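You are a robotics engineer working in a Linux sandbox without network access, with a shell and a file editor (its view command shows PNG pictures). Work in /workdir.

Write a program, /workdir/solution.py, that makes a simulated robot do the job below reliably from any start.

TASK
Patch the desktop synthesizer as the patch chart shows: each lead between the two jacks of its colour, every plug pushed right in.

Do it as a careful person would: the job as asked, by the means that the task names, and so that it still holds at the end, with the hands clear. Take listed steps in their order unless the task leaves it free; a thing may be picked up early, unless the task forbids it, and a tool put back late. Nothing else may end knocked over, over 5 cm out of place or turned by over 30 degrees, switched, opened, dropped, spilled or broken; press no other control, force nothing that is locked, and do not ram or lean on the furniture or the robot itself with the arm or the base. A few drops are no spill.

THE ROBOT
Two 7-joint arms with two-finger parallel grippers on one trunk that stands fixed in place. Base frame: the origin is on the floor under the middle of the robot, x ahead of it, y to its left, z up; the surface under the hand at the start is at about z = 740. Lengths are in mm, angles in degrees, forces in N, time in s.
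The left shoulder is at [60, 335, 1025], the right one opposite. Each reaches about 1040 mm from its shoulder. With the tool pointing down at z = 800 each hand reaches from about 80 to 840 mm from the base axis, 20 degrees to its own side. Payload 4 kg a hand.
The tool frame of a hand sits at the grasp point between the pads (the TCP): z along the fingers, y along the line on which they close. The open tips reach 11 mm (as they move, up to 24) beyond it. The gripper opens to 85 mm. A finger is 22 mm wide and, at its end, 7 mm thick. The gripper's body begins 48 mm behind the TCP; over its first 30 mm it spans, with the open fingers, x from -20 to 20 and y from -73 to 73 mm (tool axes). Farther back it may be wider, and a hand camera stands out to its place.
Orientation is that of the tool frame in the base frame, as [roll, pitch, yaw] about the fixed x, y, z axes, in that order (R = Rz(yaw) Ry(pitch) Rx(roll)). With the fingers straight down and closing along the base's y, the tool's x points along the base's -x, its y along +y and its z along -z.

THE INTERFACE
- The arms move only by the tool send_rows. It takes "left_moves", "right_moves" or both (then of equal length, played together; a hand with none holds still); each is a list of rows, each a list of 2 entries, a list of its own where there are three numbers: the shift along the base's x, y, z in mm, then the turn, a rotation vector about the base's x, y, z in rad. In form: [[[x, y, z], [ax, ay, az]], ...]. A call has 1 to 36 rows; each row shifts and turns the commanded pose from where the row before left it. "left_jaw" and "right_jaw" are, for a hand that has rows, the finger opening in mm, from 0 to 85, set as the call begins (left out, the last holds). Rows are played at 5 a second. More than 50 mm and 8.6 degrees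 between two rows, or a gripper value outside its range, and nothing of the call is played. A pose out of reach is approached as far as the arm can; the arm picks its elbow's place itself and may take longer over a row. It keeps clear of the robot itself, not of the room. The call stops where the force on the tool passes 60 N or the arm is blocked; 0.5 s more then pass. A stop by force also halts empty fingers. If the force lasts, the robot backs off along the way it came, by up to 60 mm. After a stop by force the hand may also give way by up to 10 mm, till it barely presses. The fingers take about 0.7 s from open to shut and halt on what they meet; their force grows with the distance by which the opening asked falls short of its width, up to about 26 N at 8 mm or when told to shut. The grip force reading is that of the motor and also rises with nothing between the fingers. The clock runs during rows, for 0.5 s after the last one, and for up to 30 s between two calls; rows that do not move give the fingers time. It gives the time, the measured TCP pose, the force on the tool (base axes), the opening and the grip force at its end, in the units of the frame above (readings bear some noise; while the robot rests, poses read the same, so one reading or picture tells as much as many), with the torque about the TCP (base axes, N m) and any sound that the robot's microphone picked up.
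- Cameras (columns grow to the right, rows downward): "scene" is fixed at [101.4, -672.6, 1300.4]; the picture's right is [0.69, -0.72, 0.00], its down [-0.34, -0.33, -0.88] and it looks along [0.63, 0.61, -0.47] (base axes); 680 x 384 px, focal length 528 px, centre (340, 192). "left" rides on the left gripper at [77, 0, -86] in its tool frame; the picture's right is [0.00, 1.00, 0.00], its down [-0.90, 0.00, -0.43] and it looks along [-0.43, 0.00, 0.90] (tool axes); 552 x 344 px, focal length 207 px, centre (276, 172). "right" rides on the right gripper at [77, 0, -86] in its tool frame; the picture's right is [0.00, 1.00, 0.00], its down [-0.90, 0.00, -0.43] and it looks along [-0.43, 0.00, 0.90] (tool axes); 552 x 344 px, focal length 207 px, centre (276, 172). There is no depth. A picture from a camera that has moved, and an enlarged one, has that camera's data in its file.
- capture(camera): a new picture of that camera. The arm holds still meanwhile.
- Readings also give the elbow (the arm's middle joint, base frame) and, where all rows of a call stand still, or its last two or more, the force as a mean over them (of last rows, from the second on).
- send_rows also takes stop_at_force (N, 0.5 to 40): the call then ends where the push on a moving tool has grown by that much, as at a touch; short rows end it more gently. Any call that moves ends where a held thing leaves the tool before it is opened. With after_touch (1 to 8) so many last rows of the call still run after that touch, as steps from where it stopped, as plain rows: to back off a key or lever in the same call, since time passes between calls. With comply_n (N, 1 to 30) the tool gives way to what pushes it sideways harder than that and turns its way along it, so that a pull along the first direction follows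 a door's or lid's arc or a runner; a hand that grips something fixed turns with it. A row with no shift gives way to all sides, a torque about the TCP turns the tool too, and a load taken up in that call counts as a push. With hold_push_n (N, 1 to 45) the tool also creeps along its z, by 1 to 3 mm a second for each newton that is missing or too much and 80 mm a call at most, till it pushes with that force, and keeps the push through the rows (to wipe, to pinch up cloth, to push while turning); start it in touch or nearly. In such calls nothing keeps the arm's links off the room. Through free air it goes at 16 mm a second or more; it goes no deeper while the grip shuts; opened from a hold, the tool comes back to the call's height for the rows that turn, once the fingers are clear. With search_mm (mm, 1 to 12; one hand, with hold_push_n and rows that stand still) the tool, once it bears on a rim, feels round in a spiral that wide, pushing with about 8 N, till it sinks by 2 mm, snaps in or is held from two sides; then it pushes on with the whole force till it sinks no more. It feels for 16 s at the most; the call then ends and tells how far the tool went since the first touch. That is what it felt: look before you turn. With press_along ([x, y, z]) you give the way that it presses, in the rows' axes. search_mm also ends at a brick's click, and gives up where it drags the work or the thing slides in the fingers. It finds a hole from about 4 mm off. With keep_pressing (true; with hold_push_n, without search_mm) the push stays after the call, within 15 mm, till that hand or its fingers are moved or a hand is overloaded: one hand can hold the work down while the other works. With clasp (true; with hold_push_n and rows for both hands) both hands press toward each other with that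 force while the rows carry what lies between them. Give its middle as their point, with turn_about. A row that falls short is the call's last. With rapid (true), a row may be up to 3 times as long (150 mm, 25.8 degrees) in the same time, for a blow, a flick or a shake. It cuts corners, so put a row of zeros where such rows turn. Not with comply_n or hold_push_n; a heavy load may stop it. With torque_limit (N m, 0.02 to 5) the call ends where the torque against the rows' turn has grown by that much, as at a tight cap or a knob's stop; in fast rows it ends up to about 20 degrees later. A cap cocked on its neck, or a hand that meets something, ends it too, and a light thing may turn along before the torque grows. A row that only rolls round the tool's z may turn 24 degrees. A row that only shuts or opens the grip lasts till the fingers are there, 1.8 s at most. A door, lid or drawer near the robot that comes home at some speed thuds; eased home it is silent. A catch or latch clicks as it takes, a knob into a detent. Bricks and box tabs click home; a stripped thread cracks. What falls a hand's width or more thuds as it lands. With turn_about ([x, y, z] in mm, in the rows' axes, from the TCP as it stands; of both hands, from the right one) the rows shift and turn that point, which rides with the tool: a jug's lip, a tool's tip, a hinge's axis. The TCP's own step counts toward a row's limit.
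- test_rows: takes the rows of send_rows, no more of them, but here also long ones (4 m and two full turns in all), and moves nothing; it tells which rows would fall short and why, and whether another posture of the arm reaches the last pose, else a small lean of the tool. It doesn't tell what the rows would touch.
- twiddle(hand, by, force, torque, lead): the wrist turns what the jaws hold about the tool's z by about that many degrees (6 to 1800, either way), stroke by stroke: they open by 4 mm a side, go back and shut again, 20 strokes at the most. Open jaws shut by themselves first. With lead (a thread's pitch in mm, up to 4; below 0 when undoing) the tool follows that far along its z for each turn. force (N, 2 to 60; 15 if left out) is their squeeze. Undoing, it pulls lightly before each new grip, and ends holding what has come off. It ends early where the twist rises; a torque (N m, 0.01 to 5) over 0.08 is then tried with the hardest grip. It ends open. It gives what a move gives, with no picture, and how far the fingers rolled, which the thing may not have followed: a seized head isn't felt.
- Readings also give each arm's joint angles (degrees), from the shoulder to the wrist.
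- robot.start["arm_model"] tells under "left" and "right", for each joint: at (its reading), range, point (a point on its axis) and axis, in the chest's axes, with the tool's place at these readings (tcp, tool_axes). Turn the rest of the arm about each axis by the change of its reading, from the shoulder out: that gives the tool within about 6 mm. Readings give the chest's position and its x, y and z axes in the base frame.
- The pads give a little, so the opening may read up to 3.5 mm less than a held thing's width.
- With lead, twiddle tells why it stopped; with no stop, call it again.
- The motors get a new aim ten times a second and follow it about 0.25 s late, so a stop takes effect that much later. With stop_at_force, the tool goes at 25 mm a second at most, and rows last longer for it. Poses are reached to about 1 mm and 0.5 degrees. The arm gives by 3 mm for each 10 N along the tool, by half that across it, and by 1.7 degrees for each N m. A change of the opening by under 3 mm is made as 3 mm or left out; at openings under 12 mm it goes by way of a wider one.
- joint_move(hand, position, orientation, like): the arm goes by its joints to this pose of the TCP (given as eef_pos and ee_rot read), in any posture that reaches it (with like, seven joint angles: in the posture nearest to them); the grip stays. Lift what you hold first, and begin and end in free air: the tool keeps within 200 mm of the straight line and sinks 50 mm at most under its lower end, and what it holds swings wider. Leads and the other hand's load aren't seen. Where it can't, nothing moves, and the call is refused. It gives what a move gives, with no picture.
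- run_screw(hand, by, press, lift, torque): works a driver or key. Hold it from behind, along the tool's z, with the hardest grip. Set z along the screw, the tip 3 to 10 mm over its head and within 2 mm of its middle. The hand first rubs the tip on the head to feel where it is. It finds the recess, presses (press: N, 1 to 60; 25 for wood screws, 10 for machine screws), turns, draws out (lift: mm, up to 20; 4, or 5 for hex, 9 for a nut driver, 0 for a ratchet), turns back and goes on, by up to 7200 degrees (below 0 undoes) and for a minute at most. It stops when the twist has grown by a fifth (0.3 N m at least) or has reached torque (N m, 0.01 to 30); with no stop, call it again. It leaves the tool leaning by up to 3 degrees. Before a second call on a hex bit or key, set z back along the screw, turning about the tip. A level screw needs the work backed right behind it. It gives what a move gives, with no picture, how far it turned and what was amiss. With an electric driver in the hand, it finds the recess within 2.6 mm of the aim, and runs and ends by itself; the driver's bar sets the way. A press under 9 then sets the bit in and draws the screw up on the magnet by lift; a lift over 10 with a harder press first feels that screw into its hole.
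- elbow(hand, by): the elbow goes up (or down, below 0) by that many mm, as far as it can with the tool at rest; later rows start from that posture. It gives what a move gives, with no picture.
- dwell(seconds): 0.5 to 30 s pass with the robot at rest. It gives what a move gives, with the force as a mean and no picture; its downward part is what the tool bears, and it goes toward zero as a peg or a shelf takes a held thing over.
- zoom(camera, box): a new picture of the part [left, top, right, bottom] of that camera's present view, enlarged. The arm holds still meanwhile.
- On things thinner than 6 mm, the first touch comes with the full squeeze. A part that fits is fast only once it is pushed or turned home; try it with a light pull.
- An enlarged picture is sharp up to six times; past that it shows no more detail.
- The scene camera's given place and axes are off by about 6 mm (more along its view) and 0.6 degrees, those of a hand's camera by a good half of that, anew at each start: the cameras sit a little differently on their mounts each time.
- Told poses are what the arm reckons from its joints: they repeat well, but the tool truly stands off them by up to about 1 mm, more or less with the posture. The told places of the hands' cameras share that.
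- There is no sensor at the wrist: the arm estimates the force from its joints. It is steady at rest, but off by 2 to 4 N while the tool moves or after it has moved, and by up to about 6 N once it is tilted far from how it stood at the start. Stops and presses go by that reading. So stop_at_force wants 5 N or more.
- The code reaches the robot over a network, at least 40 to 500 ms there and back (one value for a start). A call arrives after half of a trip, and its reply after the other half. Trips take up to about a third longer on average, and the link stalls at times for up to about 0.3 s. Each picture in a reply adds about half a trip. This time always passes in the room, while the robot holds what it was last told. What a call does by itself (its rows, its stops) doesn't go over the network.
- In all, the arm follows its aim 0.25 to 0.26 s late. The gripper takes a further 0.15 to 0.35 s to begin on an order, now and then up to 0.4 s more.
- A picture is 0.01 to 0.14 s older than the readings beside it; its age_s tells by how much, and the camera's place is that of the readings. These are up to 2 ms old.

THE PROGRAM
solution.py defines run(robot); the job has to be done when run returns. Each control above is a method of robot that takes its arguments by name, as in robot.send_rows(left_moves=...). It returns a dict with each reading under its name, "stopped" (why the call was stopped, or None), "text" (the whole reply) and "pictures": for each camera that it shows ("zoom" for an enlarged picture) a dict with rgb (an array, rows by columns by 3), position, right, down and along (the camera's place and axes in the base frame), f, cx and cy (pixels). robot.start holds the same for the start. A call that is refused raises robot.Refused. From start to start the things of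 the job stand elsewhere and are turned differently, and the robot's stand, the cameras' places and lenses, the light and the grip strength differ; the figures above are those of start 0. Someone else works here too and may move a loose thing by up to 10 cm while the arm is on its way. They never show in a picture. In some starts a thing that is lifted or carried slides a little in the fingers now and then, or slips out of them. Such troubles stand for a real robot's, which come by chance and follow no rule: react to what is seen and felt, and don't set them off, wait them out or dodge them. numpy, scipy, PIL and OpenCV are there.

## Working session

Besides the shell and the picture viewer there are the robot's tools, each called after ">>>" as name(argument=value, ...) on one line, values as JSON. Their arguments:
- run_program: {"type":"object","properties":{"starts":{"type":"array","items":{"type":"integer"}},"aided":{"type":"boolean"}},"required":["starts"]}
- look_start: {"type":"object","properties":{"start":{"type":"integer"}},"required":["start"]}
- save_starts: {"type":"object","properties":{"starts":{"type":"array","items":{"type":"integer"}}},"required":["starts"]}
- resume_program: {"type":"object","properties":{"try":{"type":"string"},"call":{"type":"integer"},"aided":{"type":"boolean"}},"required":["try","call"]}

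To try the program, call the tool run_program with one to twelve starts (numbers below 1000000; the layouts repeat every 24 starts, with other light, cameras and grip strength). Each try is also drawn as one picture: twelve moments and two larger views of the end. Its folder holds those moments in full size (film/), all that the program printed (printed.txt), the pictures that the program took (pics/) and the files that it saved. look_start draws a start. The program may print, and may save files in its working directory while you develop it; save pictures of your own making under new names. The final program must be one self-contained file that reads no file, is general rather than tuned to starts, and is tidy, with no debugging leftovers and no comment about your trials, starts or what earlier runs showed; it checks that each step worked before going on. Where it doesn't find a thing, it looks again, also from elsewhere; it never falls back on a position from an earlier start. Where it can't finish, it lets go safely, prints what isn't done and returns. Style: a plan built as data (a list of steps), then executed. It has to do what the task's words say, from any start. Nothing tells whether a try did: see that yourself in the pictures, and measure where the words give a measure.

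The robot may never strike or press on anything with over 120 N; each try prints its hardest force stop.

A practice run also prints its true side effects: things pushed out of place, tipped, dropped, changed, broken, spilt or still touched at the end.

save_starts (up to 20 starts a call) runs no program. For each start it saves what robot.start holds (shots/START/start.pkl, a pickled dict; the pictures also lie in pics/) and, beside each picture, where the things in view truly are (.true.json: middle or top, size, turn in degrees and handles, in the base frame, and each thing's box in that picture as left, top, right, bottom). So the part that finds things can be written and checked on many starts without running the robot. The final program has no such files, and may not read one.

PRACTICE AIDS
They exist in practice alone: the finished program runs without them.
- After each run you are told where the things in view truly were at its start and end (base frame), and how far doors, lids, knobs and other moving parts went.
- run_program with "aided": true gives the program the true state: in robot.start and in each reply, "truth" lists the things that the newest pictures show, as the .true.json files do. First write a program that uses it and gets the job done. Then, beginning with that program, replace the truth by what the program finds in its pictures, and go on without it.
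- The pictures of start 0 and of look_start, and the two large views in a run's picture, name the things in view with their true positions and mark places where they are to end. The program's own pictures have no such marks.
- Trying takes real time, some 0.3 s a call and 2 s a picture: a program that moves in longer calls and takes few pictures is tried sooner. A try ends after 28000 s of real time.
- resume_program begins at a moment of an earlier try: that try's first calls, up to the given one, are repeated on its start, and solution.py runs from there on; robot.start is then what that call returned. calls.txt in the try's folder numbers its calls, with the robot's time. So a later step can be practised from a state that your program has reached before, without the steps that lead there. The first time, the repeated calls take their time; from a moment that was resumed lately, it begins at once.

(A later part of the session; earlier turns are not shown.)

```bash
cd /workdir && cat s3_job.py
```

```text
# ---------------------------------------------------------------- the job

SETBACKS_PER_LEAD = 6

# How far a plug stands out of its jack: at the detent, at most when it is right in, and beyond doubt.
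AT_DETENT, RIGHT_IN, SURELY_IN = 6.5, 1.2, 0.7

# From how far back and up a hand watches a dangling plug, one try after the other.
WATCHING = [(95, 100), (95, 50), (130, 130)]

# Where a plug comes down beside its jack, one try after the other, to get past the cables.
DESCENTS = [(-18, 0), (20, 0), (-10, -13), (-10, 13)]


class Job:
    """What is known of the scene, and the steps of the plan."""

    def __init__(self, robot):
        self.arms = Arms(robot)
        self.centre, self.yaw = None, 0.
        self.patch, self.paper = {}, {}
        self.lying = {}             # colour: its plugs, where they were last seen
        self.lead = None            # the colour being worked on
        self.held = {}              # hand: its Grip
        self.plugged = {}           # jack: how far its plug stands out
        self.rechecked = set()      # jacks whose plugs were looked at a second time from close by
        self.setbacks = Counter()

    @property
    def jacks(self):
        return self.centre + JACKS @ about_z(self.yaw).T

    @property
    def empty(self):
        return [jack for jack in range(len(JACKS)) if jack not in self.plugged]

    def is_in(self, jack):
        return self.plugged.get(jack, np.inf) < RIGHT_IN

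    def near_synth(self, x, y, z):
        return self.centre + about_z(self.yaw) @ [x, y, z]

    def drop_to(self, point):
        """How far the panel, board or table under a point is below the panel."""
        x, y, _ = abs((point - self.centre) @ about_z(self.yaw))
        return 0. if x < 95 and y < 190 else PANEL_OVER_BOARD if x < 162 and y < 442 else PANEL_OVER_TABLE

    def maps(self, views, colour):
        return [(view, colour_map(view, colour, self.paper[view.hand])) for view in views]

    def go(self, ways, *pace, **options):
        if not self.arms.move(ways, *pace, **options):
            raise Trouble('a hand did not get where it was sent')

    def both(self, pose_of, **options):
        self.arms.move({hand: [pose_of(side)] for hand, side in SIDE.items()}, **options)

    def rest(self, hand):
        return np.array([540., 0.6 * self.centre[1] + 270 * SIDE[hand], self.centre[2] + 220]), leaning(0, 25)

    def turning_place(self, hand, y, height):
        """Where a hand rolls over between its two ways of working, camera on top and camera underneath."""
        return np.array([560, y, self.centre[2] + height]), scooping(-55 * SIDE[hand], 50)

    def park(self, hand):
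        arms = self.arms
        position, axes = arms.pose(hand)
        raised = within_reach(hand, np.r_[position[:2], max(position[2], self.centre[2] + 170)], axes)
        rolled = [self.turning_place(hand, position[1], 220)] if axes[2, 0] > 0 else []
        if not arms.move({hand: [raised, *rolled, self.rest(hand)]}) or arms.is_wound_up(hand):
            arms.unwind(hand, *self.rest(hand))

    # ---- looking the scene over

    def find_synth(self):
        arms = self.arms
        for hand, side in SIDE.items():
            if arms.is_wound_up(hand):
                arms.unwind(hand, [500, 60 + 270 * side, 1080], leaning(0, 15))
        for x, spread, z in ((560, 200, 1020), (600, 130, 1100), (520, 280, 1100)):
            self.both(lambda side: ([x, 60 + spread * side, z], leaning(0, 15)), jaws={'left': 85, 'right': 85})
            views = [arms.look(hand) for hand in SIDE]
            pose = find_panel(views)
            papers = [paper_colour(view, *pose) for view in views] if pose else [None]
            if all(paper is not None for paper in papers):
                (self.centre, self.yaw), self.paper = pose, dict(zip(SIDE, papers))
                return
        raise Trouble('the synthesizer was not found')

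    def read_the_chart(self):
        readings = []
        for x, y, z, size in ((-70, 130, 300, 400), (-50, 100, 280, 480), (-90, 170, 330, 560)):
            self.both(lambda side: (self.near_synth(x, y * side, z), leaning(-10 * side, 45)))
            for hand in SIDE:
                reading = read_chart(self.arms.look(hand, self.near_synth(265, 0, 80), size))
                note('chart', reading, self.paper)  #dev
                if reading and reading in readings:
                    self.patch = reading
                    return
                readings.append(reading)
        raise Trouble('the chart could not be read')

    def over_leads(self, side):
        return self.near_synth(-20, 345 * side, 130), scooping(-72 * side, 55)

    def measure_jacks(self):
        arms = self.arms

        def pictures(pose_of, size):
            self.both(pose_of)
            return [arms.look(hand, self.near_synth(-35, 70 * side, 0), size) for hand, side in SIDE.items()]

        for shift in (0, -20, 20):
            views = pictures(lambda side: (self.near_synth(shift - 60, 110 * side, 100), leaning(0, 12)), 170)
            pose = find_jack_rows(views, self.centre, self.yaw, self.empty)
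            if not pose:
                continue
            views += pictures(lambda side: (self.near_synth(shift - 90, 100 * side, 95), leaning(-25 * side)), 150)
            views += pictures(lambda side: (self.near_synth(shift - 40, 190 * side, 130), scooping(-75 * side, 60)), 200)
            self.both(self.over_leads)
            fingers = [arms.look(hand, arms.pose(hand)[0] + 8 * arms.pose(hand)[1][:, 0], 80) for hand in SIDE]
            fit = adjust(views, fingers, *pose)
            if fit:
                self.centre, self.yaw, arms.error = fit
                return
        raise Trouble('the jacks were not found')

    def look_for(self, colours, pose_of, y, drops):
        """Notes the plugs that lie about y to either side of the synthesizer, so far below its panel."""
        self.both(pose_of)
        found = {colour: [] for colour in colours}
        for hand, side in SIDE.items():
            view = self.arms.look(hand, self.near_synth(0, y * side, -drops[0]), 240)
            for colour in colours:
                maps = self.maps([view], colour)
                for drop in drops:
                    plugs = lying_plugs(maps, self.near_synth(0, y * side, RADIUS - drop), 210, 130)
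                    found[colour] += [plug for plug in plugs if self.drop_to(plug.centre) == drop]
        note('lying', {c: [(p.centre.round(), round(p.score, 2)) for p in found[c]] for c in found})  #dev
        self.lying.update({colour: sorted(plugs, key=lambda p: -p.score)[:2] for colour, plugs in found.items() if plugs})
        self.arms.move({hand: [self.rest(hand)] for hand in SIDE})

    def find_leads(self):
        self.look_for(self.patch, self.over_leads, 280, [PANEL_OVER_BOARD])

    def search(self, colour):
        """Looks for a lead beside the synthesizer, on and before it, and farther out."""
        drops = [PANEL_OVER_BOARD, PANEL_OVER_TABLE, 0.]
        for pose_of, y in ((self.over_leads, 280),
                           (lambda side: (self.near_synth(-50, 110 * side, 230), leaning(0, 12)), 90),
                           (lambda side: (self.near_synth(-120, 400 * side, 200), leaning(25 * side, 25)), 500)):
            self.look_for([colour], pose_of, y, drops)
            if colour in self.lying:
                return
        self.setbacks[colour] += 2
        raise Trouble(f'the {colour} lead was not found')

    def follow_synth(self):
        """Checks that the jacks are still where they were, and finds them anew if not."""
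        views = [self.arms.look(hand, self.near_synth(-35, 0, 0), 260) for hand in SIDE]
        pose = find_jack_rows(views, self.centre, self.yaw, self.empty)
        if not pose:
            rough = find_panel([self.arms.look(hand) for hand in SIDE])
            pose = rough and find_jack_rows(views, np.r_[rough[0][:2], self.centre[2]], rough[1], self.empty)
        pose = pose and settle(views, *pose, self.empty)
        note('follow', pose and (pose[0] - self.centre, pose[1] - self.yaw))  #dev
        if pose and np.abs(pose[0] + JACKS @ about_z(pose[1]).T - self.jacks).max() > 2:
            say('SYNTH', (pose[0] - self.centre)[:2].round(), round(pose[1] - self.yaw, 1))  #dev
            self.centre, self.yaw = pose

    # ---- taking a lead in both hands

    def holds_plug(self, hand):
        return 9 < self.arms.width(hand) < 14

    def check_grips(self):
        if not all(map(self.holds_plug, self.held)):
            raise Trouble(f'a {self.lead} plug is not in the fingers')

    def grasp(self, hand, plug, backward, dip):
        """Grasp of a lying plug along or against its pin, turned as far as the reach asks: (turn, pose, grip)."""
        radial = bearing(plug.centre - SHOULDER[hand])
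        off = (bearing(plug.axis) + 180 * backward - radial + 180) % 360 - 180
        for turn in range(0, 60, 3):
            azimuth = radial + off - np.sign(off) * turn
            axes, ahead = scooping(azimuth, dip), heading(azimuth)
            position = plug.centre - RADIUS * UP - 4.5 * ahead - axes @ FINGER_CORNER
            if abs(off) - turn < 112 and stretch(hand, position, axes) < LONGEST_REACH:
                break
        behind = [plug.centre - step * ahead for step in (40, 80, 120)]
        if dip == SLANT and any(self.drop_to(point) < self.drop_to(plug.centre) - 20 for point in behind):
            turn += 90
        grip = Grip((plug.centre - UP - position) @ axes, (-ahead if backward else ahead) @ axes, dip == SLANT)
        return turn, (position, axes), grip

    def approach(self, hand, position, axes):
        hover = position - 55 * axes[:, 2] + 15 * UP
        return [self.turning_place(hand, position[1], 200), within_reach(hand, hover + 90 * UP, axes), (hover, axes)]

    def choose_grasp(self, plugs):
        """Prefers a plug whose twin has room to roll, a grip to plug in from, and fingers that need not turn the plug."""
        choices = []
        for plug in plugs:
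            crowded = any(np.linalg.norm(twin.centre - other.centre) < 55
                          for twin in plugs if twin is not plug for others in self.lying.values() for other in others)
            for hand, side in SIDE.items():
                across = side * (plug.centre[1] - self.centre[1]) < 0
                for style in ((False, SLANT), (False, 65), (True, 65)):
                    turn, pose, grip = self.grasp(hand, plug, *style)
                    choices.append((turn + 30 * (not grip.handy) + 40 * crowded + 25 * across, hand, plug, style, pose))
        for _, hand, plug, style, pose in sorted(choices, key=lambda choice: choice[0])[:6]:
            if self.arms.can_reach(hand, self.approach(hand, *pose) + [pose]):
                return hand, plug, style
        raise Trouble(f'the {self.lead} lead is out of reach')

    def pick(self, colour):
        """Takes a plug and whisks it up over its twin, before that can roll into another lead."""
        arms = self.arms
        if colour not in self.lying:
            self.search(colour)
        plugs = self.lying.pop(colour)
        hand, plug, style = self.choose_grasp(plugs)
        to_twin = sum(other.centre - plug.centre for other in plugs) * [1, 1, 0]
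        self.go({hand: self.approach(hand, *self.grasp(hand, plug, *style)[1])}, jaws={hand: 30})
        seen = lying_plugs(self.maps([arms.look(hand, plug.centre, 90)], colour), plug.centre, 25, 25)
        seen = [p for p in seen if np.linalg.norm(p.centre - plug.centre) < 20 and p.axis @ plug.axis > 0.9]
        note('pick', colour, hand, style, plug, seen)  #dev
        if not seen:
            raise Trouble(f'the {colour} plug is no longer where it was seen')
        turn, (position, axes), self.held[hand] = self.grasp(hand, seen[0], *style)
        self.go({hand: [(position + 18 * UP, axes), (position - 0.3 * UP, axes)]}, 12, 2)
        level, aside = scooping(bearing(axes[:, 2])), to_twin + 70 * plug.axis
        lift = [within_reach(hand, position + height * UP + share * aside, between(axes, level, share))
                for height, share in ((100, 0.15), (200, 0.45), (320, 1), (420, 1))]
        arms.send({hand: [STILL] + arms.rows_through({hand: lift}, 145, 1, 25)[hand]}, {hand: 0}, rapid=True)
        self.check_grips()
        arms.move({hand: [self.turning_place(hand, position[1], 410), self.hang_pose(hand)]}, easing=5)

    def hang_point(self, hand):
        return np.array([self.centre[0] - 130, np.clip(self.centre[1] + 100 * SIDE[hand], -250, 250), self.centre[2] + 130])

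    def hang_pose(self, hand):
        """Pose at which the free plug dangles at the hang point, given how the cable leaves the hand."""
        azimuth, grip = -25 * SIDE[hand], self.held[hand]
        axes = leaning(azimuth)
        cable = -axes @ grip.axis
        bend = (np.degrees(np.arctan2(cable @ heading(azimuth), -cable[2])) + 90) % 360 - 90
        out, down = (np.interp(bend, (-90, 0, 90, 180), arc) for arc in ((-90, 0, 90, 50), (335, 389, 335, 272)))
        return self.hang_point(hand) + [-out, 0, down] - axes @ grip.centre, axes

    def catch_pose(self, hand, point, back=0., up=0.):
        azimuth = -52 * SIDE[hand]
        return point - leaning(azimuth) @ UPRIGHT.centre - back * heading(azimuth) + up * UP, leaning(azimuth)

    def watch_hanging(self, colour, guess):
        """The plug that dangles near the guess, once it has stopped swinging."""
        last, misses = None, 0
        for count in range(12):
            self.arms.wait(0.5 if last else 2.5 + 2 * misses)
            self.check_grips()
            plug = hanging_plug(self.maps([self.arms.look(hand, guess, 150) for hand in SIDE], colour), guess)
            note('hanging', colour, plug, 'off', plug.centre - guess)  #dev
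            if plug.score > 0.35 and last and np.linalg.norm(plug.centre - last.centre) < 2:
                if count > 4: say('swing', count)  #dev
                return plug
            last, misses = (plug, misses) if plug.score > 0.35 else (None, misses + 1)
            if misses > 3:
                break
        raise Trouble(f'the hanging {colour} plug was not seen at rest')

    def catch(self, colour):
        arms = self.arms
        holder, = self.held
        hand, hanging = OTHER[holder], self.hang_pose(holder)
        if not arms.is_at(holder, *hanging):
            arms.move({holder: [hanging]}, easing=5)
        guess = self.hang_point(holder) + arms.pose(holder)[0] - hanging[0]
        back, up = WATCHING[self.setbacks[colour] % len(WATCHING)]
        self.go({hand: [self.catch_pose(hand, guess, back, up)]}, jaws={hand: 46})
        plug = self.watch_hanging(colour, guess)
        self.go({hand: [self.catch_pose(hand, plug.centre, 45, 10), self.catch_pose(hand, plug.centre)]}, 25)
        arms.grip(hand, 0)
        position, axes = arms.pose(hand)
        self.held[hand] = Grip((plug.centre - position) @ axes * [1, 0, 1], unit(plug.axis @ axes * [1, 0, 1]), True)
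< truncated lines 285-309 >
...# ---- plugging in

    def over(self, hand, jack, offset, grip=None):
        """Pose that holds the plug upright with its tip at an offset from a jack."""
        grip = grip or self.held[hand]
        tip = grip.centre + TO_TIP * grip.axis
        for turn in range(20, 51, 5):
            axes = leaning(-turn * SIDE[hand], np.degrees(np.arctan2(grip.axis[0], grip.axis[2])))
            if stretch(hand, self.jacks[jack] - axes @ tip, axes) < 690:
                break
        return self.jacks[jack] + offset - axes @ tip, axes

    def depth(self, hand, jack):
        return (self.over(hand, jack, 0)[0] - self.arms.pose(hand)[0])[2]

    def waiting_way(self, hand, jack, busy):
        """Way to where a hand holds its plug while the other hand works at the busy jack."""
        apart = self.jacks[jack] - self.jacks[busy]
        aside = np.array([0, SIDE[hand] * max(0, 170 - abs(apart[1])), 0])
        waiting = aside + UP * np.sqrt(max(215 ** 2 - np.sum((apart + aside) ** 2), 60 ** 2))
        return [self.over(hand, jack, offset, UPRIGHT) for offset in (aside + [-30, 0, 200], aside + 180 * UP, waiting)]

    def twin(self, jack):
        return sum(self.patch[self.lead]) - jack

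    def hand_for(self, jack):
        twin = self.twin(jack)
        return 'left' if (jack % 10, jack) < (twin % 10, twin) else 'right'

    def bring(self, hand, jack):
        """Brings a plug over its jack so that the slack falls backward."""
        if len(self.held) == 2:
            self.go({hand: [self.over(hand, jack, offset) for offset in ([-20, 0, 200], 130 * UP, 10 * UP)],
                     OTHER[hand]: self.waiting_way(OTHER[hand], self.twin(jack), jack)}, 36)
            return
        behind = max(b for b in range(0, 61, 15) if not b or stretch(hand, *self.over(hand, jack, [b, 0, 70])) < LONGEST_REACH)
        offsets = [behind, 30 * SIDE[hand], 130], [behind, 0, 70], [0, 0, 50], [0, 0, 10]
        self.go({hand: [self.over(hand, jack, offset) for offset in offsets]}, 28, 2)

    def find_hole(self, hand, jack):
        """Lowers the pin into the jack, feeling round where it meets the rim; tells whether it is in."""
        arms = self.arms
        for width, sweep in ((6, []), (9, [[-12, 0, 10], [-12, 0, 2], [6, 0, 2], [0, 0, 3]])):
            if sweep:
                arms.move({hand: [self.over(hand, jack, offset) for offset in [10 * UP] + sweep]}, 5, 1)
            arms.move({hand: [self.over(hand, jack, -16 * UP)]}, 2, 1, stop_at_force=8)
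            touched = self.depth(hand, jack)
            say('', self.lead[:2] + hand[0], round(touched))  #dev
            if touched > 5:
                return True
            arms.send({hand: [STILL] * 6}, hold_push_n=9, search_mm=width, press_along=[0, 0, -1])
            say('s', round(self.depth(hand, jack)))  #dev
            self.check_grips()
            if self.depth(hand, jack) > 6:
                return True
        return False

    def round_plug(self, hand, jack):
        """Pose that has the fingers high on the body of the plug that stands in a jack."""
        return self.over(hand, jack, (self.plugged[jack] - PIN) * UP, UPRIGHT)

    def regrip(self, hand, jack):
        """Shuts the loosened fingers on the plug that stands in a jack, so that nothing strains it sideways."""
        arms = self.arms
        position, axes = self.round_plug(hand, jack)
        position += axes[:, 1] * np.clip((arms.pose(hand)[0] - position) @ axes[:, 1], -1, 1)
        arms.move({hand: [(position, axes)]}, 5, 1)
        arms.grip(hand, 0)
        self.held[hand] = UPRIGHT
        if arms.width(hand) < RADIUS:
            del self.plugged[jack]
        self.check_grips()

    def push(self, hand, jack, lean):
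        """Pushes a plug home in one short stroke, and once more and harder if it has not snapped in.

        The arm bends outward under load, so the push leans toward the shoulder.
        """
        arms = self.arms
        way = lean * unit((SHOULDER[hand] - self.jacks[jack]) * [1, 1, 0]) - UP
        out = 0 if arms.snapped else self.plugged.get(jack, AT_DETENT)
        for travel, sinking in ((out + 13, out), (21, 0)):
            arms.shift(hand, [way * travel / 4] * 4 + [0 * UP] + [(-way * travel - sinking * UP) / 2] * 2)
            say('p' + 'xS'[arms.snapped] + str(round(arms.reading[hand + '_force'][2])))  #dev
            if arms.snapped:
                return
        arms.shift(hand, [out * UP])

    def stands_out(self, hand, jack, unseen):
        out = rim_height(self.arms.look(hand, self.jacks[jack] + 18 * UP, 70), self.jacks[jack])
        true = [t['centre'][2] - 809 for t in keep.truth or [] if 'plug' in t['name'] and np.linalg.norm(t['centre'][:2] - self.jacks[jack][:2]) < 6]  #dev
        say(('h?' if out is None else f'h{out:.1f}') + (f'({true[0]:.0f})' if true and true[0] else ''))  #dev
        return unseen if out is None else max(out, 0)

    def loosen(self, hand, jack):
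        """Loosens the fingers and gauges the plug; where its rim is hidden, the snap has to tell."""
        self.arms.grip(hand, LOOSE)
        self.plugged[jack] = min(self.stands_out(hand, jack, 0 if self.arms.snapped else RIGHT_IN), AT_DETENT)

    def askew(self, hand, jack, surely):
        """The trouble of a plug that won't go in; the hand takes it out of the cables."""
        self.lift_clear(hand, self.over(hand, jack, 130 * UP)[0])
        self.held[hand] = self.held[hand]._replace(handy=not surely)
        return Trouble(f'the {self.lead} plug did not go into its jack')

    def insert(self, hand, jack):
        """Finds the jack from just above it and pushes the plug in; the fingers loosen only once it stays there."""
        self.check_grips()
        self.arms.snapped = False
        self.arms.look(hand, self.jacks[jack] + 15 * UP, 90)  #dev
        if not self.find_hole(hand, jack):
            raise self.askew(hand, jack, self.setbacks[self.lead] % 2)
        self.push(hand, jack, 0.28)
        if self.arms.snapped or self.stands_out(hand, jack, np.inf) < AT_DETENT + 1:
            self.loosen(hand, jack)

    def press(self, hand, jack):
        """Pushes a plug that stands out once more, from a fresh grip."""
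        if self.plugged.get(jack, 0) > SURELY_IN:
            say('RE')  #dev
            self.regrip(hand, jack)
            self.arms.snapped = False
            self.push(hand, jack, 0.22)
            self.loosen(hand, jack)

    def draw_out(self, hand, jack):
        if jack in self.plugged:
            self.regrip(hand, jack)
            del self.plugged[jack]
        self.arms.move({hand: [self.over(hand, jack, 15 * UP)]}, 4, 1)
        self.check_grips()

    def work_home(self, hand, jack):
        """A plug that won't go right in has a cable under it: it is drawn out and comes down another way."""
        self.press(hand, jack)
        for x, y in DESCENTS:
            if self.is_in(jack):
                break
            say('AGAIN', x, y)  #dev
            self.draw_out(hand, jack)
            self.arms.move({hand: [self.over(hand, jack, 75 * UP)]}, 12, 1, stop_at_force=6)
            offsets = [x, y, -self.depth(hand, jack)], [x, y, 8], [0, 0, 8]
            self.arms.move({hand: [self.over(hand, jack, offset) for offset in offsets]}, 10, 1)
            self.insert(hand, jack)
            self.press(hand, jack)
        if jack not in self.plugged:
            raise self.askew(hand, jack, True)
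        self.let_go(hand)

    def lift_clear(self, hand, position):
        """Raises a hand out of the cables, easing off any that it catches."""
        arms = self.arms
        axes = arms.pose(hand)[1]
        ahead = unit(axes[:, 2] * [1, 1, 0])
        for ease in (15 * ahead - 8 * UP, -20 * ahead - 8 * UP, 20 * axes[:, 1] - 8 * UP, -20 * axes[:, 1] - 8 * UP):
            arms.move({hand: [(position, axes)]}, 25, 1, stop_at_force=6)
            if np.linalg.norm(arms.pose(hand)[0] - position) < 18:
                return
            say('CAUGHT', round(arms.pose(hand)[0][2] - self.centre[2]))  #dev
            arms.move({hand: [(arms.pose(hand)[0] + ease, axes)]}, 12, 1)
        arms.move({hand: [(position, axes)]}, 10, 1)

    def let_go(self, hand):
        self.arms.grip(hand, 20)
        self.held.pop(hand, None)
        position, axes = self.arms.pose(hand)
        self.lift_clear(hand, position + 120 * UP - 70 * axes[:, 2] * [1, 1, 0])
        self.park(hand)

    def plug_in(self, colour, jack):
        if len(self.held) == 1 and self.setbacks[colour]:
            self.follow_synth()
        hand = self.hand_for(jack) if len(self.held) == 2 else next(iter(self.held))
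        self.bring(hand, jack)
        self.insert(hand, jack)
        self.work_home(hand, jack)

    # ---- putting things right

    def reach_for(self, hand, jack):
        """Puts a hand's fingers round the plug that stands in a jack."""
        position, axes = self.round_plug(hand, jack)
        back = axes[:, 2] * [1, 1, 0]
        self.go({hand: [(position + 150 * UP - 110 * back, axes), (position + 50 * UP - 55 * back, axes)]}, jaws={hand: 22})
        self.held[hand] = UPRIGHT
        self.go({hand: [(position, axes)]}, 5, 1, stop_at_force=14)

    def reseat(self, colour, jack):
        hand = self.hand_for(jack)
        say('', 'RESEAT', jack)  #dev
        self.reach_for(hand, jack)
        self.plugged[jack] = min(self.stands_out(hand, jack, self.plugged[jack]), AT_DETENT)
        self.rechecked.add(jack)
        self.work_home(hand, jack)

    def unplug(self, colour, jack):
        """Draws a lead out again whose other end is loose, or askew in the other hand, to catch that end anew."""
        hand = OTHER[next(iter(self.held))] if self.held else self.hand_for(jack)
        say('', 'UNPLUG', jack)  #dev
        if self.held:
            self.arms.move({OTHER[hand]: self.waiting_way(OTHER[hand], self.twin(jack), jack)[1:]}, 36)
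        self.reach_for(hand, jack)
        self.draw_out(hand, jack)
        height = 150 if len(self.held) == 2 else 400
        self.lift_clear(hand, within_reach(hand, *self.over(hand, jack, [-0.15 * height, 0, height]))[0])

    def inspect(self):
        """Looks at all plugs once more, from four sides."""
        views = []
        for x, y, z, azimuth in ((-70, 150, 130, -40), (-120, 110, 130, -10)):
            self.both(lambda side: (self.near_synth(x, y * side, z), leaning(azimuth * side)))
            views += [self.arms.look(hand, self.near_synth(-35, 70 * side, 15), 170) for hand, side in SIDE.items()]
        self.follow_synth()
        self.arms.move({hand: [self.rest(hand)] for hand in SIDE})
        bare = {jack for view in views for jack in spot_jacks(view, self.jacks, 3)}
        for jack in list(self.plugged):
            seen = sorted(out for out in (rim_height(view, self.jacks[jack]) for view in views) if out is not None)
            note('inspect', jack, np.round(seen, 1), jack in bare)  #dev
            if jack in bare and not seen:
                del self.plugged[jack]
            elif seen and seen[(len(seen) - 1) // 2] > RIGHT_IN and jack not in self.rechecked:
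                self.plugged[jack] = min(seen[(len(seen) - 1) // 2], AT_DETENT)

    def put_down(self):
        """Lays the lead in the hands down beside the synthesizer, or lets go of it if its other end is in."""
        if len(self.held) == 2:
            self.both(lambda side: (self.near_synth(-125, 75 * side, 15), leaning(-30 * side)))
        for hand in list(self.held):
            if len(self.held) == 1 and not any(jack in self.plugged for jack in self.patch[self.lead]):
                self.arms.move({hand: [(self.near_synth(-40, 300 * SIDE[hand], z), leaning(0)) for z in (380, 30)]}, 25)
            self.let_go(hand)

    def recover(self):
        """After a setback: frees the hands that hold nothing of use, and gives a lead up after too many."""
        self.setbacks[self.lead] += 1
        for hand in SIDE:
            if hand in self.held and not self.holds_plug(hand):
                self.arms.grip(hand, 30)
                del self.held[hand]
                position, axes = self.arms.pose(hand)
                self.lift_clear(hand, position - 60 * axes[:, 2])
            if hand not in self.held:
                self.park(hand)
        if self.setbacks[self.lead] >= SETBACKS_PER_LEAD:
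            self.put_down()

    # ---- the plan

    def unfinished(self):
        return [colour for colour, jacks in self.patch.items() if not all(map(self.is_in, jacks))]

    def turn_of(self, colour):
        """Leads that are begun come first, then the others as they lie clockwise round the synthesizer."""
        in_hand, begun = self.held and colour == self.lead, set(self.patch[colour]) & set(self.plugged)
        angles = [-bearing(plug.centre - self.centre) % 360 for plug in self.lying.get(colour, [])]
        return not in_hand, not begun, min(angles, default=360)

    def steps_for(self, colour):
        jacks = self.patch[colour]
        empty = [jack for jack in jacks if jack not in self.plugged]
        grips = list(self.held.values()) if colour == self.lead else []
        steps, in_hand = [], len(grips)
        if len(empty) == 1 and not any(grip.handy for grip in grips):
            steps, in_hand, empty = [('unplug', colour, sum(jacks) - empty[0])], in_hand + 1, jacks
        if empty == jacks:
            steps += [('pick', colour), ('catch', colour)][in_hand:] + [('make_ready', colour)]
        steps += [('plug_in', colour, jack) for jack in empty]
        return steps + [('reseat', colour, jack) for jack in jacks if jack not in empty and not self.is_in(jack)]

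    def plan(self):
        """The steps that remain, as (action, arguments)."""
        steps = [step for colour in sorted(self.unfinished(), key=self.turn_of)
                 if self.setbacks[colour] < SETBACKS_PER_LEAD for step in self.steps_for(colour)]
        return steps + [('inspect',)] if steps else []


SURVEY = [('find_synth',), ('read_the_chart',), ('measure_jacks',), ('find_leads',)]


def execute(job, plan):
    """Carries the steps out in their order; tells whether all of them worked."""
    try:
        for action, *arguments in plan:
            checkpoint(job, [(action, *arguments)])  #dev
            job.lead = arguments[0] if arguments else None
            getattr(job, action)(*arguments)
    except Trouble as trouble:
        print('Setback:', trouble)
        note('SETBACK', trouble)  #dev
        return False
    return True


def run(robot):
    robot = Counted(robot)  #dev
    job = Job(robot)
    if resumed(job):  #dev
        SURVEY.clear()  #dev
    if not execute(job, SURVEY):
        print('Not done: no lead is patched.')
        return
    while plan := job.plan():
        if execute(job, plan):
            job.setbacks.update(job.unfinished())
        else:
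            job.recover()
    left = job.unfinished()
    print('Not done: ' + ', '.join(left) if left else 'All leads are patched.')
    finish()  #dev
```

```bash
cd /workdir && sed -n 280,312p s3_job.py && cat s0_dev.py && cat sm.sh build.py
```

```text
        plug = self.watch_hanging(colour, guess)
        self.go({hand: [self.catch_pose(hand, plug.centre, 45, 10), self.catch_pose(hand, plug.centre)]}, 25)
        arms.grip(hand, 0)
        position, axes = arms.pose(hand)
        self.held[hand] = Grip((plug.centre - position) @ axes * [1, 0, 1], unit(plug.axis @ axes * [1, 0, 1]), True)
        self.check_grips()

    def ready_pose(self, side):
        return self.near_synth(-70, 80 * side, 225), leaning(-25 * side, 25)

    def take_anew(self, colour, hand):
        """Lets a plug that lies awkwardly in the fingers dangle from the other hand, and catches it."""
        arms, holder = self.arms, OTHER[hand]
        position, axes = self.hang_pose(holder)
        arms.move({holder: [(position - 90 * UP, axes)]}, 36)
        arms.move({hand: [self.catch_pose(hand, self.hang_point(holder), 30, 70)], holder: [(position, axes)]}, 30)
        arms.grip(hand, 46)
        del self.held[hand]
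        self.catch(colour)

    def make_ready(self, colour):
        """Brings both plugs over the synthesizer, each in a grip to plug in from."""
        self.both(self.ready_pose, easing=5)
        self.check_grips()
        for hand in [hand for hand, grip in self.held.items() if not grip.handy]:
            self.take_anew(colour, hand)
            self.both(self.ready_pose, easing=5)
        self.follow_synth()

    # ---- plugging in

    def over(self, hand, jack, offset, grip=None):
        """Pose that holds the plug upright with its tip at an offset from a jack."""


import pickle, time, builtins
np.set_printoptions(precision=2, suppress=True, linewidth=250)
_LOG = open('log.txt', 'w', buffering=1); _T0 = time.time(); _PICS = []; _SAY = []; _STEP = ['']
def note(*a):
    if a and isinstance(a[0], str) and a[0] == '=====': _STEP[0] = ' '.join(map(str, a[1:]))
    builtins.print(*a, file=_LOG)
def say(*a, end=''): _SAY.append(' '.join(map(str, a))); note('SAY', *a)
def report(r, hands, tag=''):
    extra = [l for l in r['text'].split('\n') if l and not l.startswith(('left_', 'right_', 'time', 'chest', 'left joints', 'right joints'))]
    for h in hands:
        note(' ', tag, 't', r['time'], 'R', round(time.time() - _T0, 1), h[0], r[h + '_eef_pos'], r[h + '_ee_rot'], 'F', r[h + '_force'], 'w', r[h + '_width'], 'q', [round(q) for q in r[h + '_joint angles']])
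    if r['stopped'] or extra: note('   !!', r['stopped'], extra)
def keep(picture, hand, arms, reply):
    meta = {k: v for k, v in picture.items() if k != 'rgb'}
    _PICS.append(dict(pic=meta, png=cv2.imencode('.png', picture['rgb'])[1], hand=hand, mount=arms.error[hand].copy(), step=_STEP[0],
                      poses={h: arms.pose(h) for h in SIDE}, widths={h: arms.width(h) for h in SIDE}, truth=reply.get('truth'), time=reply.get('time')))
    with open('views.pkl', 'ab') as f: pickle.dump(_PICS.pop(), f)
    keep.truth = reply.get('truth')
    keep.n = getattr(keep, 'n', -1) + 1
    note('  pic', keep.n, hand, 'real', round(time.time() - _T0))
def finish():
    note('SUMMARY', ' '.join(_SAY), 'real', round(time.time() - _T0))

RESUME = None
class Counted:
    def __init__(self, robot): self._r = robot; self.n = 0; self.start = robot.start; self.Refused = robot.Refused
    def __getattr__(self, name):
        f = getattr(self._r, name)
        def call(**k):
            self.n += 1
            return f(**k)
        return call
def checkpoint(job, plan):
    if time.time() - _T0 > 3400: finish(); raise RuntimeError('dev time limit')
    note('=====', *plan[0]); note('call', job.arms.robot.n)
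    state = {k: v for k, v in job.__dict__.items() if k != 'arms'}
    def plain(x):
        if isinstance(x, (Plug, Grip)): return (type(x).__name__, *x)
        if isinstance(x, Counter): return x
        if isinstance(x, dict): return {k: plain(v) for k, v in x.items()}
        if isinstance(x, list): return [plain(v) for v in x]
        return x
    lens = {h: {k: l[k] for k in ('f', 'cx', 'cy')} for h, l in job.arms.lens.items()}
    with open('states.pkl', 'ab') as f: pickle.dump((job.arms.robot.n, plain(state), job.arms.error, lens, plan), f)
def resumed(job):
    if not RESUME: return None
    def back(x):
        if isinstance(x, tuple) and x and isinstance(x[0], str) and x[0] in ('Plug', 'Grip'): return globals()[x[0]](*x[1:])
        if isinstance(x, Counter): return x
        if isinstance(x, dict): return {k: back(v) for k, v in x.items()}
        if isinstance(x, list): return [back(v) for v in x]
        return x
    with open(f'/workdir/runs/{RESUME[0]}/states.pkl', 'rb') as f:
        while True:
            n, state, mount, lens, plan = pickle.load(f)
            if n == RESUME[1]: break
    job.__dict__.update(back(state)); job.arms.error = mount; job.arms.lens = lens; job.arms.robot.n = n
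    job.arms.wait(0.5)
    return plan
#!/bin/bash
for r in runs/$1*; do echo -n "${r#runs/}: "; grep -h "^SAY\|^SETBACK" $r/log.txt | sed 's/^SAY//; s/^SETBACK.*fingers/[LOST]/; s/^SETBACK.*was sent/[STUCK]/; s/^SETBACK.*no longer.*/[GONE]/; s/^SETBACK.*at rest/[NOHANG]/; s/^SETBACK.*its jack/[NOHOLE]/' | tr '\n' ' ' | sed 's/  */ /g' | cut -c1-${2:-1100}; echo; done
import sys,re
src=''.join(open(f).read() for f in ('s1_vision.py','s2_arms.py','s3_job.py'))
if len(sys.argv)>1 and sys.argv[1]=='final':
    src=''.join(l for l in src.splitlines(True) if not l.rstrip().endswith('#dev'))
else:
    src+=open('s0_dev.py').read()
    if len(sys.argv)>1: src+=open(sys.argv[1]).read()+'''
_run = run
def run(robot):
    import traceback
    try: _run(robot)
    except Exception as e: note('CRASH', traceback.format_exc()); print('CRASH', repr(e)[:100])
'''
compile(src,'solution.py','exec'); open('solution.py','w').write(src); print(len(src.splitlines()),'lines')
```

```bash
cd /workdir && cat s1_vision.py
```

```text
"""Patches the desktop synthesizer as its patch chart shows.

One hand lifts a lead by a plug, the other catches the plug that dangles, and each
pushes its plug into the jack that the chart marks with the lead's colour.
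Lengths are in mm, angles in degrees, forces in N.
"""
from collections import Counter, namedtuple

import cv2
import numpy as np
from scipy.optimize import least_squares
from scipy.spatial.transform import Rotation, Slerp

UP = np.array([0., 0., 1.])

# The synthesizer: jacks about its middle, front row first, each row from the left.
JACKS = np.array([[x, 157.5 - 35 * column, 0] for x in (-60, -12) for column in range(10)])
PANEL_OVER_BOARD, PANEL_OVER_TABLE = 46.0, 60.0
PANEL_GUESS = np.array([700., 80., 800.])

# A plug, measured from the middle of its body.
RADIUS, HALF_BODY, PIN = 6.0, 12.0, 14.0
TO_TIP = HALF_BODY + PIN

# The inner corner of an open fingertip on the camera's side, in the tool's axes.
OPEN_FINGERTIP = np.array([11., 41.4, 7.4])

# The chart: where it draws the jacks, on a sheet of 400 by 300, and its inks relative to the paper.
CHART_JACKS = np.array([[57.3 + 31.75 * column, v] for v in (178.5, 133) for column in range(10)])
INKS = {'white': (1.02, 1.04, 1.06), 'green': (.25, .68, .35), 'yellow': (1.01, .88, .22),
        'red': (.87, .26, .24), 'pink': (1.04, .64, .86), 'orange': (1.01, .56, .22),
        'purple': (.57, .34, .82), 'blue': (.24, .42, .89)}
UNUSED_JACK = (.58, .59, .58)
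PAPER_OVER_PANEL = np.array([3.22, 3.09, 2.82])

Plug = namedtuple('Plug', 'centre axis score')


# ---------------------------------------------------------------- geometry

def unit(v):
    v = np.asarray(v, float)
    return v / np.linalg.norm(v, axis=-1, keepdims=True)


def ramp(x, low, high):
    return np.clip((x - low) / (high - low), 0, 1)


def about_z(angle):
    return Rotation.from_euler('z', angle, degrees=True).as_matrix()


def heading(angle):
    return about_z(angle)[:, 0]


def bearing(v):
    return float(np.degrees(np.arctan2(v[1], v[0])))


def grid(centre, yaw, half_x, half_y, step):
    """Level grid of points about a centre."""
    x, y = (np.arange(-round(h / step), round(h / step) + 1) * step for h in (half_x, half_y))
    local = np.stack(np.broadcast_arrays(x[:, None], y[None, :], 0.), -1)
    return np.asarray(centre) + local @ about_z(yaw).T


class View:
    """A picture with its camera, corrected by an error: shift and turn on its mount, shift of its hand."""

    def __init__(self, picture, hand, tool, error):
        self.rgb = picture['rgb'].astype(np.float32)
        self.hand, self.tool, self.f = hand, tool, picture['f']
        self.middle = np.array([picture['cx'], picture['cy']])
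        self.told = (np.array(picture['position'], float),
                     np.stack([picture['right'], picture['down'], picture['along']], 1))
        self.correct(error)

    def correct(self, error):
        eye, axes = self.told
        self.eye = eye + axes @ error[:3] + error[6:]
        self.axes = axes @ Rotation.from_rotvec(error[3:6], degrees=True).as_matrix()

    def project(self, points):
        q = (np.asarray(points) - self.eye) @ self.axes
        return self.middle + self.f * q[..., :2] / np.maximum(q[..., 2:], 1e-3)

    def rays(self, pixels):
        q = (np.asarray(pixels) - self.middle) / self.f
        return unit(np.concatenate([q, np.ones_like(q[..., :1])], -1) @ self.axes.T)

    def sample(self, points, image=None):
        """The picture's values at these places; NaN outside it."""
        image = self.rgb if image is None else image
        pixels = np.clip(self.project(points) - 0.5, -9, 9999).astype(np.float32)
        count = pixels[..., 0].size
        block = np.resize(pixels, (-(-count // 1024), 1024, 2))
        values = cv2.remap(image, block, None, cv2.INTER_LINEAR, borderValue=(np.nan,) * 4)
        return values.reshape(-1, image.shape[2])[:count].reshape(*pixels.shape[:-1], -1)


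# ---------------------------------------------------------------- the synthesizer

def find_panel(views):
    """Rough middle and yaw of a dark panel between two red cheeks, or None."""
    best, pose = 1.3, None
    for yaw in range(-14, 15, 2):
        points = grid(PANEL_GUESS, yaw, 260, 480, 2.)
        red, dark = [], []
        for view in views:
            rgb = view.sample(points)
            light = rgb.sum(-1) + 10
            red.append(ramp(rgb[..., 0] / light, 0.45, 0.55))
            dark.append(ramp(light / np.nanpercentile(light, 90), 0.75, 0.6)
                        * ramp(np.ptp(rgb, axis=-1) / (rgb.max(-1) + 5), 0.5, 0.4))
        red, dark = (np.nan_to_num(np.fmax.reduce(np.array(m))) for m in (red, dark))
        cheek = cv2.blur(red, (4, 94)) - 0.5 * cv2.blur(red, (4, 120))
        score = 2 * np.minimum(np.roll(cheek, 92, 1), np.roll(cheek, -92, 1)) + cv2.blur(dark, (176, 94))
        if score.max() > best:
            best, pose = score.max(), (points[np.unravel_index(score.argmax(), score.shape)], yaw)
    return pose


def paper_colour(view, centre, yaw):
    """What white paper is to this camera, judged by the dark panel, which is never overexposed."""
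    rgb = view.sample(grid(centre, yaw, 70, 160, 4.)).reshape(-1, 3)
    rgb = rgb[~np.isnan(rgb).any(-1)]
    return PAPER_OVER_PANEL * np.median(rgb, 0) if len(rgb) > 300 else None


def jack_response(view, points, step):
    """How much each point of a grid looks like a dark hole in a nut."""
    r = np.hypot(*np.mgrid[-8:8.01:step, -8:8.01:step])
    ring = (ramp(r, 1.5, 2.3) * (1 - 0.65 * ramp(r, 5.1, 5.9))).astype(np.float32)
    grey = np.sqrt(view.sample(points).sum(-1))
    smooth = cv2.GaussianBlur(np.nan_to_num(grey), (0, 0), 0.5 / step)
    response = np.pad(cv2.matchTemplate(smooth, ring, cv2.TM_CCOEFF_NORMED), len(ring) // 2)
    response[cv2.dilate(np.isnan(grey).astype(np.uint8), np.ones_like(ring, np.uint8)) > 0] = 0
    return response


def find_jack_rows(views, centre, yaw, empty):
    """Middle and yaw at which the empty jacks fit the pictures, or None."""
    points = grid(centre, yaw, 110, 200, 0.5)
    response = np.max([jack_response(view, points, 0.5) for view in views], 0)
    response = np.clip(cv2.dilate(response, np.ones((7, 7), np.uint8)), 0, 1) ** 2
    dx, dy = np.mgrid[-25:25.1, -14:14.1]
    best, pose = 0.3, None
    for turn in np.arange(-4, 4.1, 0.5):
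        jacks = JACKS[empty] @ about_z(turn).T
        i = np.rint((dx[..., None] + jacks[:, 0] + 110) * 2).astype(int)
        j = np.rint((dy[..., None] + jacks[:, 1] + 200) * 2).astype(int)
        score = cv2.blur(response[i, j].mean(-1), (3, 3))
        k = np.unravel_index(score.argmax(), score.shape)
        if score[k] > best:
            best, pose = score[k], (centre + about_z(yaw) @ [dx[k], dy[k], 0], yaw + turn)
    return pose


def spot_jacks(view, jacks, within):
    """The empty jacks that show near where they are expected: {number: place}."""
    found = {}
    for number, jack in enumerate(jacks):
        if unit(view.eye - jack)[2] < 0.4:
            continue
        points = grid(jack, 0, 8 + within, 8 + within, 0.25)
        response = jack_response(view, points, 0.25)
        k = np.unravel_index(response.argmax(), response.shape)
        if response[k] > 0.72 and np.abs(points[k] - jack).max() < within - 0.5:
            found[number] = points[k]
    return found


def settle(views, centre, yaw, empty):
    """Middle and yaw refined on the empty jacks that show, or None where too few do."""
    expected = centre + JACKS @ about_z(yaw).T
    seen = [(number, place) for view in views for number, place in spot_jacks(view, expected, 4).items() if number in empty]
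    note('settle', [n for n, _ in seen])  #dev
    if len({number for number, _ in seen}) < 3:
        return None
    numbers, places = map(list, zip(*seen))
    x = least_squares(lambda x: (x[:2] + (JACKS[numbers] @ about_z(x[2]).T - places)[:, :2]).ravel(),
                      [*centre[:2], yaw], loss='soft_l1').x
    return np.r_[x[:2], centre[2]], x[2]


def spot_fingertips(view):
    """Inner corners of the open fingertips, dark against the board: [(true place, pixel)]."""
    position, axes = view.tool
    light = cv2.GaussianBlur(view.rgb.max(-1), (0, 0), 0.7)[..., None]
    y, z = np.mgrid[-12:12:0.2, -12:12:0.2]
    shifts = np.stack([0 * y, y, z], -1).reshape(-1, 1, 3)
    found = []
    for side in (1, -1):
        corner = OPEN_FINGERTIP * [1, side, 1]
        steps = []
        for along, outward in ((np.outer([1, 1.5, 2], [0, side, 0]), [0, 0, 0.45]),
                               (np.outer([3, 6, 9, 12, 15], [-1, 0, 0]), [0, -0.45 * side, 0])):
            outer, inner = (np.nan_to_num(view.sample(position + (corner + along + shifts + way) @ axes.T, light)[..., 0])
                            for way in (np.array(outward), -np.array(outward)))
            steps.append(((outer - inner) / (outer + inner + 20)).mean(-1))
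        score = sum(steps) + np.minimum(*steps)
        if score.max() > 0.8:
            found.append((position + axes @ corner, view.project(position + axes @ (corner + shifts[score.argmax(), 0]))))
    return found


def adjust(views, finger_views, centre, yaw):
    """Fits the panel's pose and the errors of both cameras to the jacks and fingertips seen."""
    expected = centre + JACKS @ about_z(yaw).T
    seen = [spot_jacks(view, expected, 16) for view in views]
    if any(sum(len(s) >= 4 for v, s in zip(views, seen) if v.hand == hand) < 2 for hand in ('left', 'right')):
        return None
    pixels = [view.project(np.reshape(list(s.values()), (-1, 3))) for view, s in zip(views, seen)]
    tips = [(view, place, pixel) for view in finger_views for place, pixel in spot_fingertips(view)]

    def off(view, places, pixel):
        distance = np.linalg.norm(places - view.eye, axis=-1, keepdims=True)
        error = ((view.project(places) - pixel) * distance / view.f / 0.25).ravel()
        return error / (1 + (error / 3) ** 2) ** 0.25

    def errors(x):
        return {'left': x[4:13], 'right': x[13:22]}

    def misfit(x):
        error = errors(x)
        jacks = x[:3] + JACKS @ about_z(x[3]).T
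        terms = [own / np.repeat([2.5, 0.3, 0.8], 3) for own in error.values()]
        for view, numbers, pixel, slack in zip(views, seen, pixels, x[22:].reshape(-1, 6)):
            view.correct(error[view.hand] + np.r_[0, 0, 0, slack])
            terms += [slack / np.repeat([0.05, 0.25], 3), off(view, jacks[list(numbers)], pixel)]
        for view, place, pixel in tips:
            view.correct(error[view.hand])
            terms.append(off(view, place + error[view.hand][6:], pixel))
        return np.concatenate(terms)

    x = least_squares(misfit, np.r_[centre, yaw, np.zeros(18 + 6 * len(views))]).x
    note('adjust', [len(s) for s in seen], len(tips), misfit(x)[-8:], x[:22], misfit(x).std())  #dev
    return (x[:3], x[3], errors(x)) if misfit(x).std() < 1.2 else None


# ---------------------------------------------------------------- the chart

def chart_corners(view):
    """Corners of the largest light sheet in a picture, top left to bottom right, or None."""
    light = cv2.threshold(cv2.GaussianBlur(view.rgb, (0, 0), 0.8).min(-1).astype(np.uint8), 0, 1, cv2.THRESH_OTSU)[1]
    for operation, size in ((cv2.MORPH_CLOSE, 5), (cv2.MORPH_OPEN, 25)):
        light = cv2.morphologyEx(light, operation, cv2.getStructuringElement(cv2.MORPH_ELLIPSE, (size, size)))
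    shapes = cv2.findContours(light, cv2.RETR_EXTERNAL, cv2.CHAIN_APPROX_SIMPLE)[0]
    hull = cv2.convexHull(max(shapes, key=cv2.contourArea)) if shapes else []
    if len(hull) < 5 or cv2.contourArea(hull) < 8000:
        return None
    corners = cv2.approxPolyN(hull.astype(np.float32), 4).reshape(-1, 2)
    if len(corners) != 4:
        return None
    rays = view.rays(corners + 0.5)
    downward = np.argsort(-rays[:, 2] / rays[:, 0])
    return corners[[k for edge in (downward[:2], downward[2:]) for k in sorted(edge, key=lambda k: -bearing(rays[k]))]]


def read_chart(view):
    """{colour: its two jacks}, or None where the chart isn't clear."""
    corners = chart_corners(view)
    if corners is None:
        return None
    warp = cv2.getPerspectiveTransform(corners, np.float32([[0, 0], [400, 0], [0, 300], [400, 300]]))
    sheet = cv2.warpPerspective(view.rgb, warp, (400, 300))
    v, u = np.mgrid[:300, :400]
    terms = np.stack([np.ones_like(u), u, v, u * u, u * v, v * v], -1).astype(float)
    paper = margin = (abs(u - 200) > 168) | (abs(v - 120) > 94)
    for _ in range(12):
        white = np.maximum(terms @ np.linalg.lstsq(terms[paper], sheet[paper], rcond=None)[0], 1)
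        paper = margin & ((sheet / white).mean(-1) > 0.975) & ((sheet / white).min(-1) > 0.9)
    names, inks = [*INKS, None], np.array([*INKS.values(), UNUSED_JACK])
    distance = np.linalg.norm(cv2.blur(sheet / white, (7, 7))[:, :, None] - inks, axis=-1)
    share = np.tile(np.linspace(0, 1, 10), 2)[:, None]
    ends = np.stack(np.meshgrid(*[np.arange(-10, 11, 2)] * 4), -1).reshape(-1, 1, 4)
    u, v = np.rint(CHART_JACKS + ends[..., :2] * (1 - share) + ends[..., 2:] * share).astype(int).transpose(2, 0, 1)
    best = distance.min(-1)[v, u].mean(-1).argmin()
    patch = {}
    for number, marker in enumerate(distance[v[best], u[best]]):
        if marker.min() > 0.3:
            return None
        patch.setdefault(names[marker.argmin()], []).append(number)
    patch.pop(None, None)
    return patch if patch and all(len(pair) == 2 for pair in patch.values()) else None


# ---------------------------------------------------------------- plugs

# Outline of a plug as (along the pin, across): body sides, strain relief, front rim, rear rim.
SIDES = np.array([(s, k * r) for s, r in [(10, 6), (6, 6), (2, 6), (-2, 6), (-6, 6), (-10, 6), (-15, 3.7), (-18, 3.2)]
                  for k in (-1, 1)])
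RIMS = np.array([(12, -4), (12, -1.5), (12, 1.5), (12, 4), (-12, -5.1), (-12, 5.1)])
CORE = np.array([(s, x) for s in (-9, -3, 3, 9) for x in (-3, 0, 3)])
PARTS = np.array([0, 1] * 6 + [3, 4] * 2 + [2] * 4 + [3, 4])[:, None] == np.arange(5)


def chroma(rgb):
    r, g, b = np.moveaxis(np.asarray(rgb), -1, 0)
    return ((r - g) / 2 ** .5 + 1j * (r + g - 2 * b) / 6 ** .5) / (r + g + b + 0.03)


def unclipped(view, ink, paper):
    """The picture relative to the paper, with overexposed channels raised to what this ink would give."""
    rgb = cv2.GaussianBlur(view.rgb, (0, 0), 0.8)
    sound, rgb = rgb < 245, rgb / paper
    shade = ((rgb * sound).sum(-1) / ((ink * sound).sum(-1) + 1e-6))[..., None]
    return np.where(sound | (shade > 1.3), rgb, np.maximum(rgb, shade * ink))


def colour_map(view, colour, paper):
    """Per pixel: two chroma values, the lightness, and the likeness to a lead's colour."""
    rgb = unclipped(view, np.array(INKS[colour]), paper)
    tint, light = chroma(rgb), rgb.mean(-1)
    if colour == 'white':
        like = ramp(abs(tint), 0.075, 0.04) * ramp(light, 0.2, 0.45)
    else:
        q = tint / chroma(INKS[colour])
        like = ramp(abs(np.angle(q)), 0.40, 0.22) * ramp(abs(q), 0.38, 0.6) * ramp(rgb.max(-1), 0.03, 0.08)
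    return np.dstack([tint.real, tint.imag, 0.12 * np.log(light + 0.05), like]).astype(np.float32)


def outline(eye, centre, axis, gap):
    """Points in a plug's body, just inside its outline and just outside, as seen from the eye."""
    centre, axis = centre[..., None, :], axis[..., None, :]
    sight = unit(centre - eye)
    across = unit(np.cross(axis, sight))
    ahead, depth = np.cross(sight, across), np.cross(across, axis)
    depth = depth * np.sign(np.sum(depth * ahead, -1, keepdims=True))

    def place(table):
        return centre + table[:, :1] * axis + table[:, 1:] * across

    end = np.sign(RIMS[:, :1])
    edge = np.concatenate([place(SIDES), place(RIMS) + end * depth * np.sqrt(RADIUS ** 2 - RIMS[:, 1:] ** 2)], -2)
    outward = np.concatenate([np.sign(SIDES[:, 1:]) * across, end * ahead], -2)
    return place(CORE), edge - gap * outward, edge + gap * outward


def plug_score(maps, centre, axis, gap):
    """How well plugs at these poses explain the pictures, about 0.5 to 0.8 for a true one."""
    total = 0
    for view, image in maps:
        core, inner, outer = (view.sample(points, image) for points in outline(view.eye, centre, axis, gap))
        own = core[..., :3].mean(-2, keepdims=True)
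        step = np.linalg.norm(outer[..., :3] - own, axis=-1) - np.linalg.norm(inner[..., :3] - own, axis=-1)
        parts = np.nan_to_num(step / (abs(step) + 0.04)) @ (PARTS / PARTS.sum(0))
        total = total + np.nan_to_num(core[..., 3]).mean(-1) * (0.6 * parts.mean(-1) + 0.4 * parts.min(-1))
    return total / len(maps)


def fit_plug(maps, centre, axis, shifts, tilts):
    """Refines a plug's pose; shifts and tilts span how far off its centre and axis may be."""
    shifts, tilts = np.reshape(shifts, (-1, 3)), np.reshape(tilts, (-1, 3))
    rng, k = np.random.default_rng(0), len(shifts)
    mean = np.zeros(k + len(tilts))
    spread = np.eye(len(mean))
    for gap in np.geomspace(2.0, 0.6, 9):
        x = rng.multivariate_normal(mean, spread, 400)
        score = plug_score(maps, centre + x[:, :k] @ shifts, unit(axis + x[:, k:] @ tilts), gap)
        best = x[np.argsort(-score)[:40]]
        mean, spread = best.mean(0), 1.5 * np.cov(best.T).reshape(spread.shape) + 0.05 * spread
    centre, axis = centre + mean[:k] @ shifts, unit(axis + mean[k:] @ tilts)
    return Plug(centre, axis, float(plug_score(maps, centre, axis, 1.5)))


def lying_plugs(maps, centre, half_x, half_y):
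    """Plugs that lie level at the height of this centre and near it, the clearest first."""
    view, image = maps[0]
    points = grid(centre, 0, half_x, half_y, 1.5)
    like = np.nan_to_num(view.sample(points, image)[..., 3])
    x, y = np.mgrid[-18:19, -18:19] * 1.5
    angles, responses = np.arange(0, 360, 15), []
    for angle in angles:
        c, s, _ = heading(angle)
        along, across = x * c + y * s, abs(y * c - x * s)
        inside = (abs(along) < 12) & (across < 5.5) | (along <= -12) & (along > -22) & (across < 2.5)
        around = ((abs(along + 1) < 21) & (across < 11) & ~((abs(along) < 14) & (across < 7.5))
                  & ~((along < 0) & (across < 5)))
        responses.append(cv2.filter2D(like, -1, (inside / inside.sum() - around / around.sum()).astype(np.float32)))
    response, turn, found = np.max(responses, 0), np.argmax(responses, 0), []
    for _ in range(5):
        k = np.unravel_index(response.argmax(), response.shape)
        if response[k] < 0.3:
            break
        response[np.linalg.norm(points - points[k], axis=-1) < 11] = 0
        axis = heading(angles[turn[k]])
        plug = max((fit_plug(maps, points[k], way * axis, 2 * np.eye(3)[:2], 0.15 * np.cross(UP, axis))
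                    for way in (1, -1)), key=lambda p: p.score)
        if plug.score > 0.3 and all(np.linalg.norm(plug.centre - p.centre) > 10 for p in found):
            found.append(plug)
    return sorted(found, key=lambda p: -p.score)


def rim_height(view, jack):
    """How far the plug in a jack stands out, by the light rim round its top; None where no rim shows."""
    light = np.log(view.rgb.sum(-1, keepdims=True) + 10)
    arc = np.array([heading(bearing(view.eye - jack) + angle) for angle in range(-50, 51, 10)])
    outs = np.arange(-4, 10, 0.1)
    rim, below = (view.sample(jack + radius * arc + (2 * HALF_BODY - down + outs[:, None, None]) * UP, light)[..., 0]
                  for radius, down in ((RADIUS - 0.7, 0.1), (RADIUS - 0.1, 1.8)))
    step = np.percentile(np.nan_to_num(rim - below), 35, axis=1)
    return float(outs[step.argmax()]) if step.max() > 0.55 else None


def hanging_plug(maps, guess):
    """The plug that hangs pin down near the guess."""
    level, upright = np.arange(-80, 81, 4.), np.arange(-48, 49, 4.)
    points = guess + np.stack(np.meshgrid(level, level, upright), -1).reshape(-1, 3)
    like = sum(np.nan_to_num(view.sample(points, image)[:, 3]) for view, image in maps)
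    points = points[np.argsort(-like)[:6000]]
    score = plug_score(maps, points, np.tile(-UP, (len(points), 1)), 3.)
    return fit_plug(maps, points[score.argmax()], -UP, 2.5 * np.eye(3), 0.06 * np.eye(3)[:2])
```

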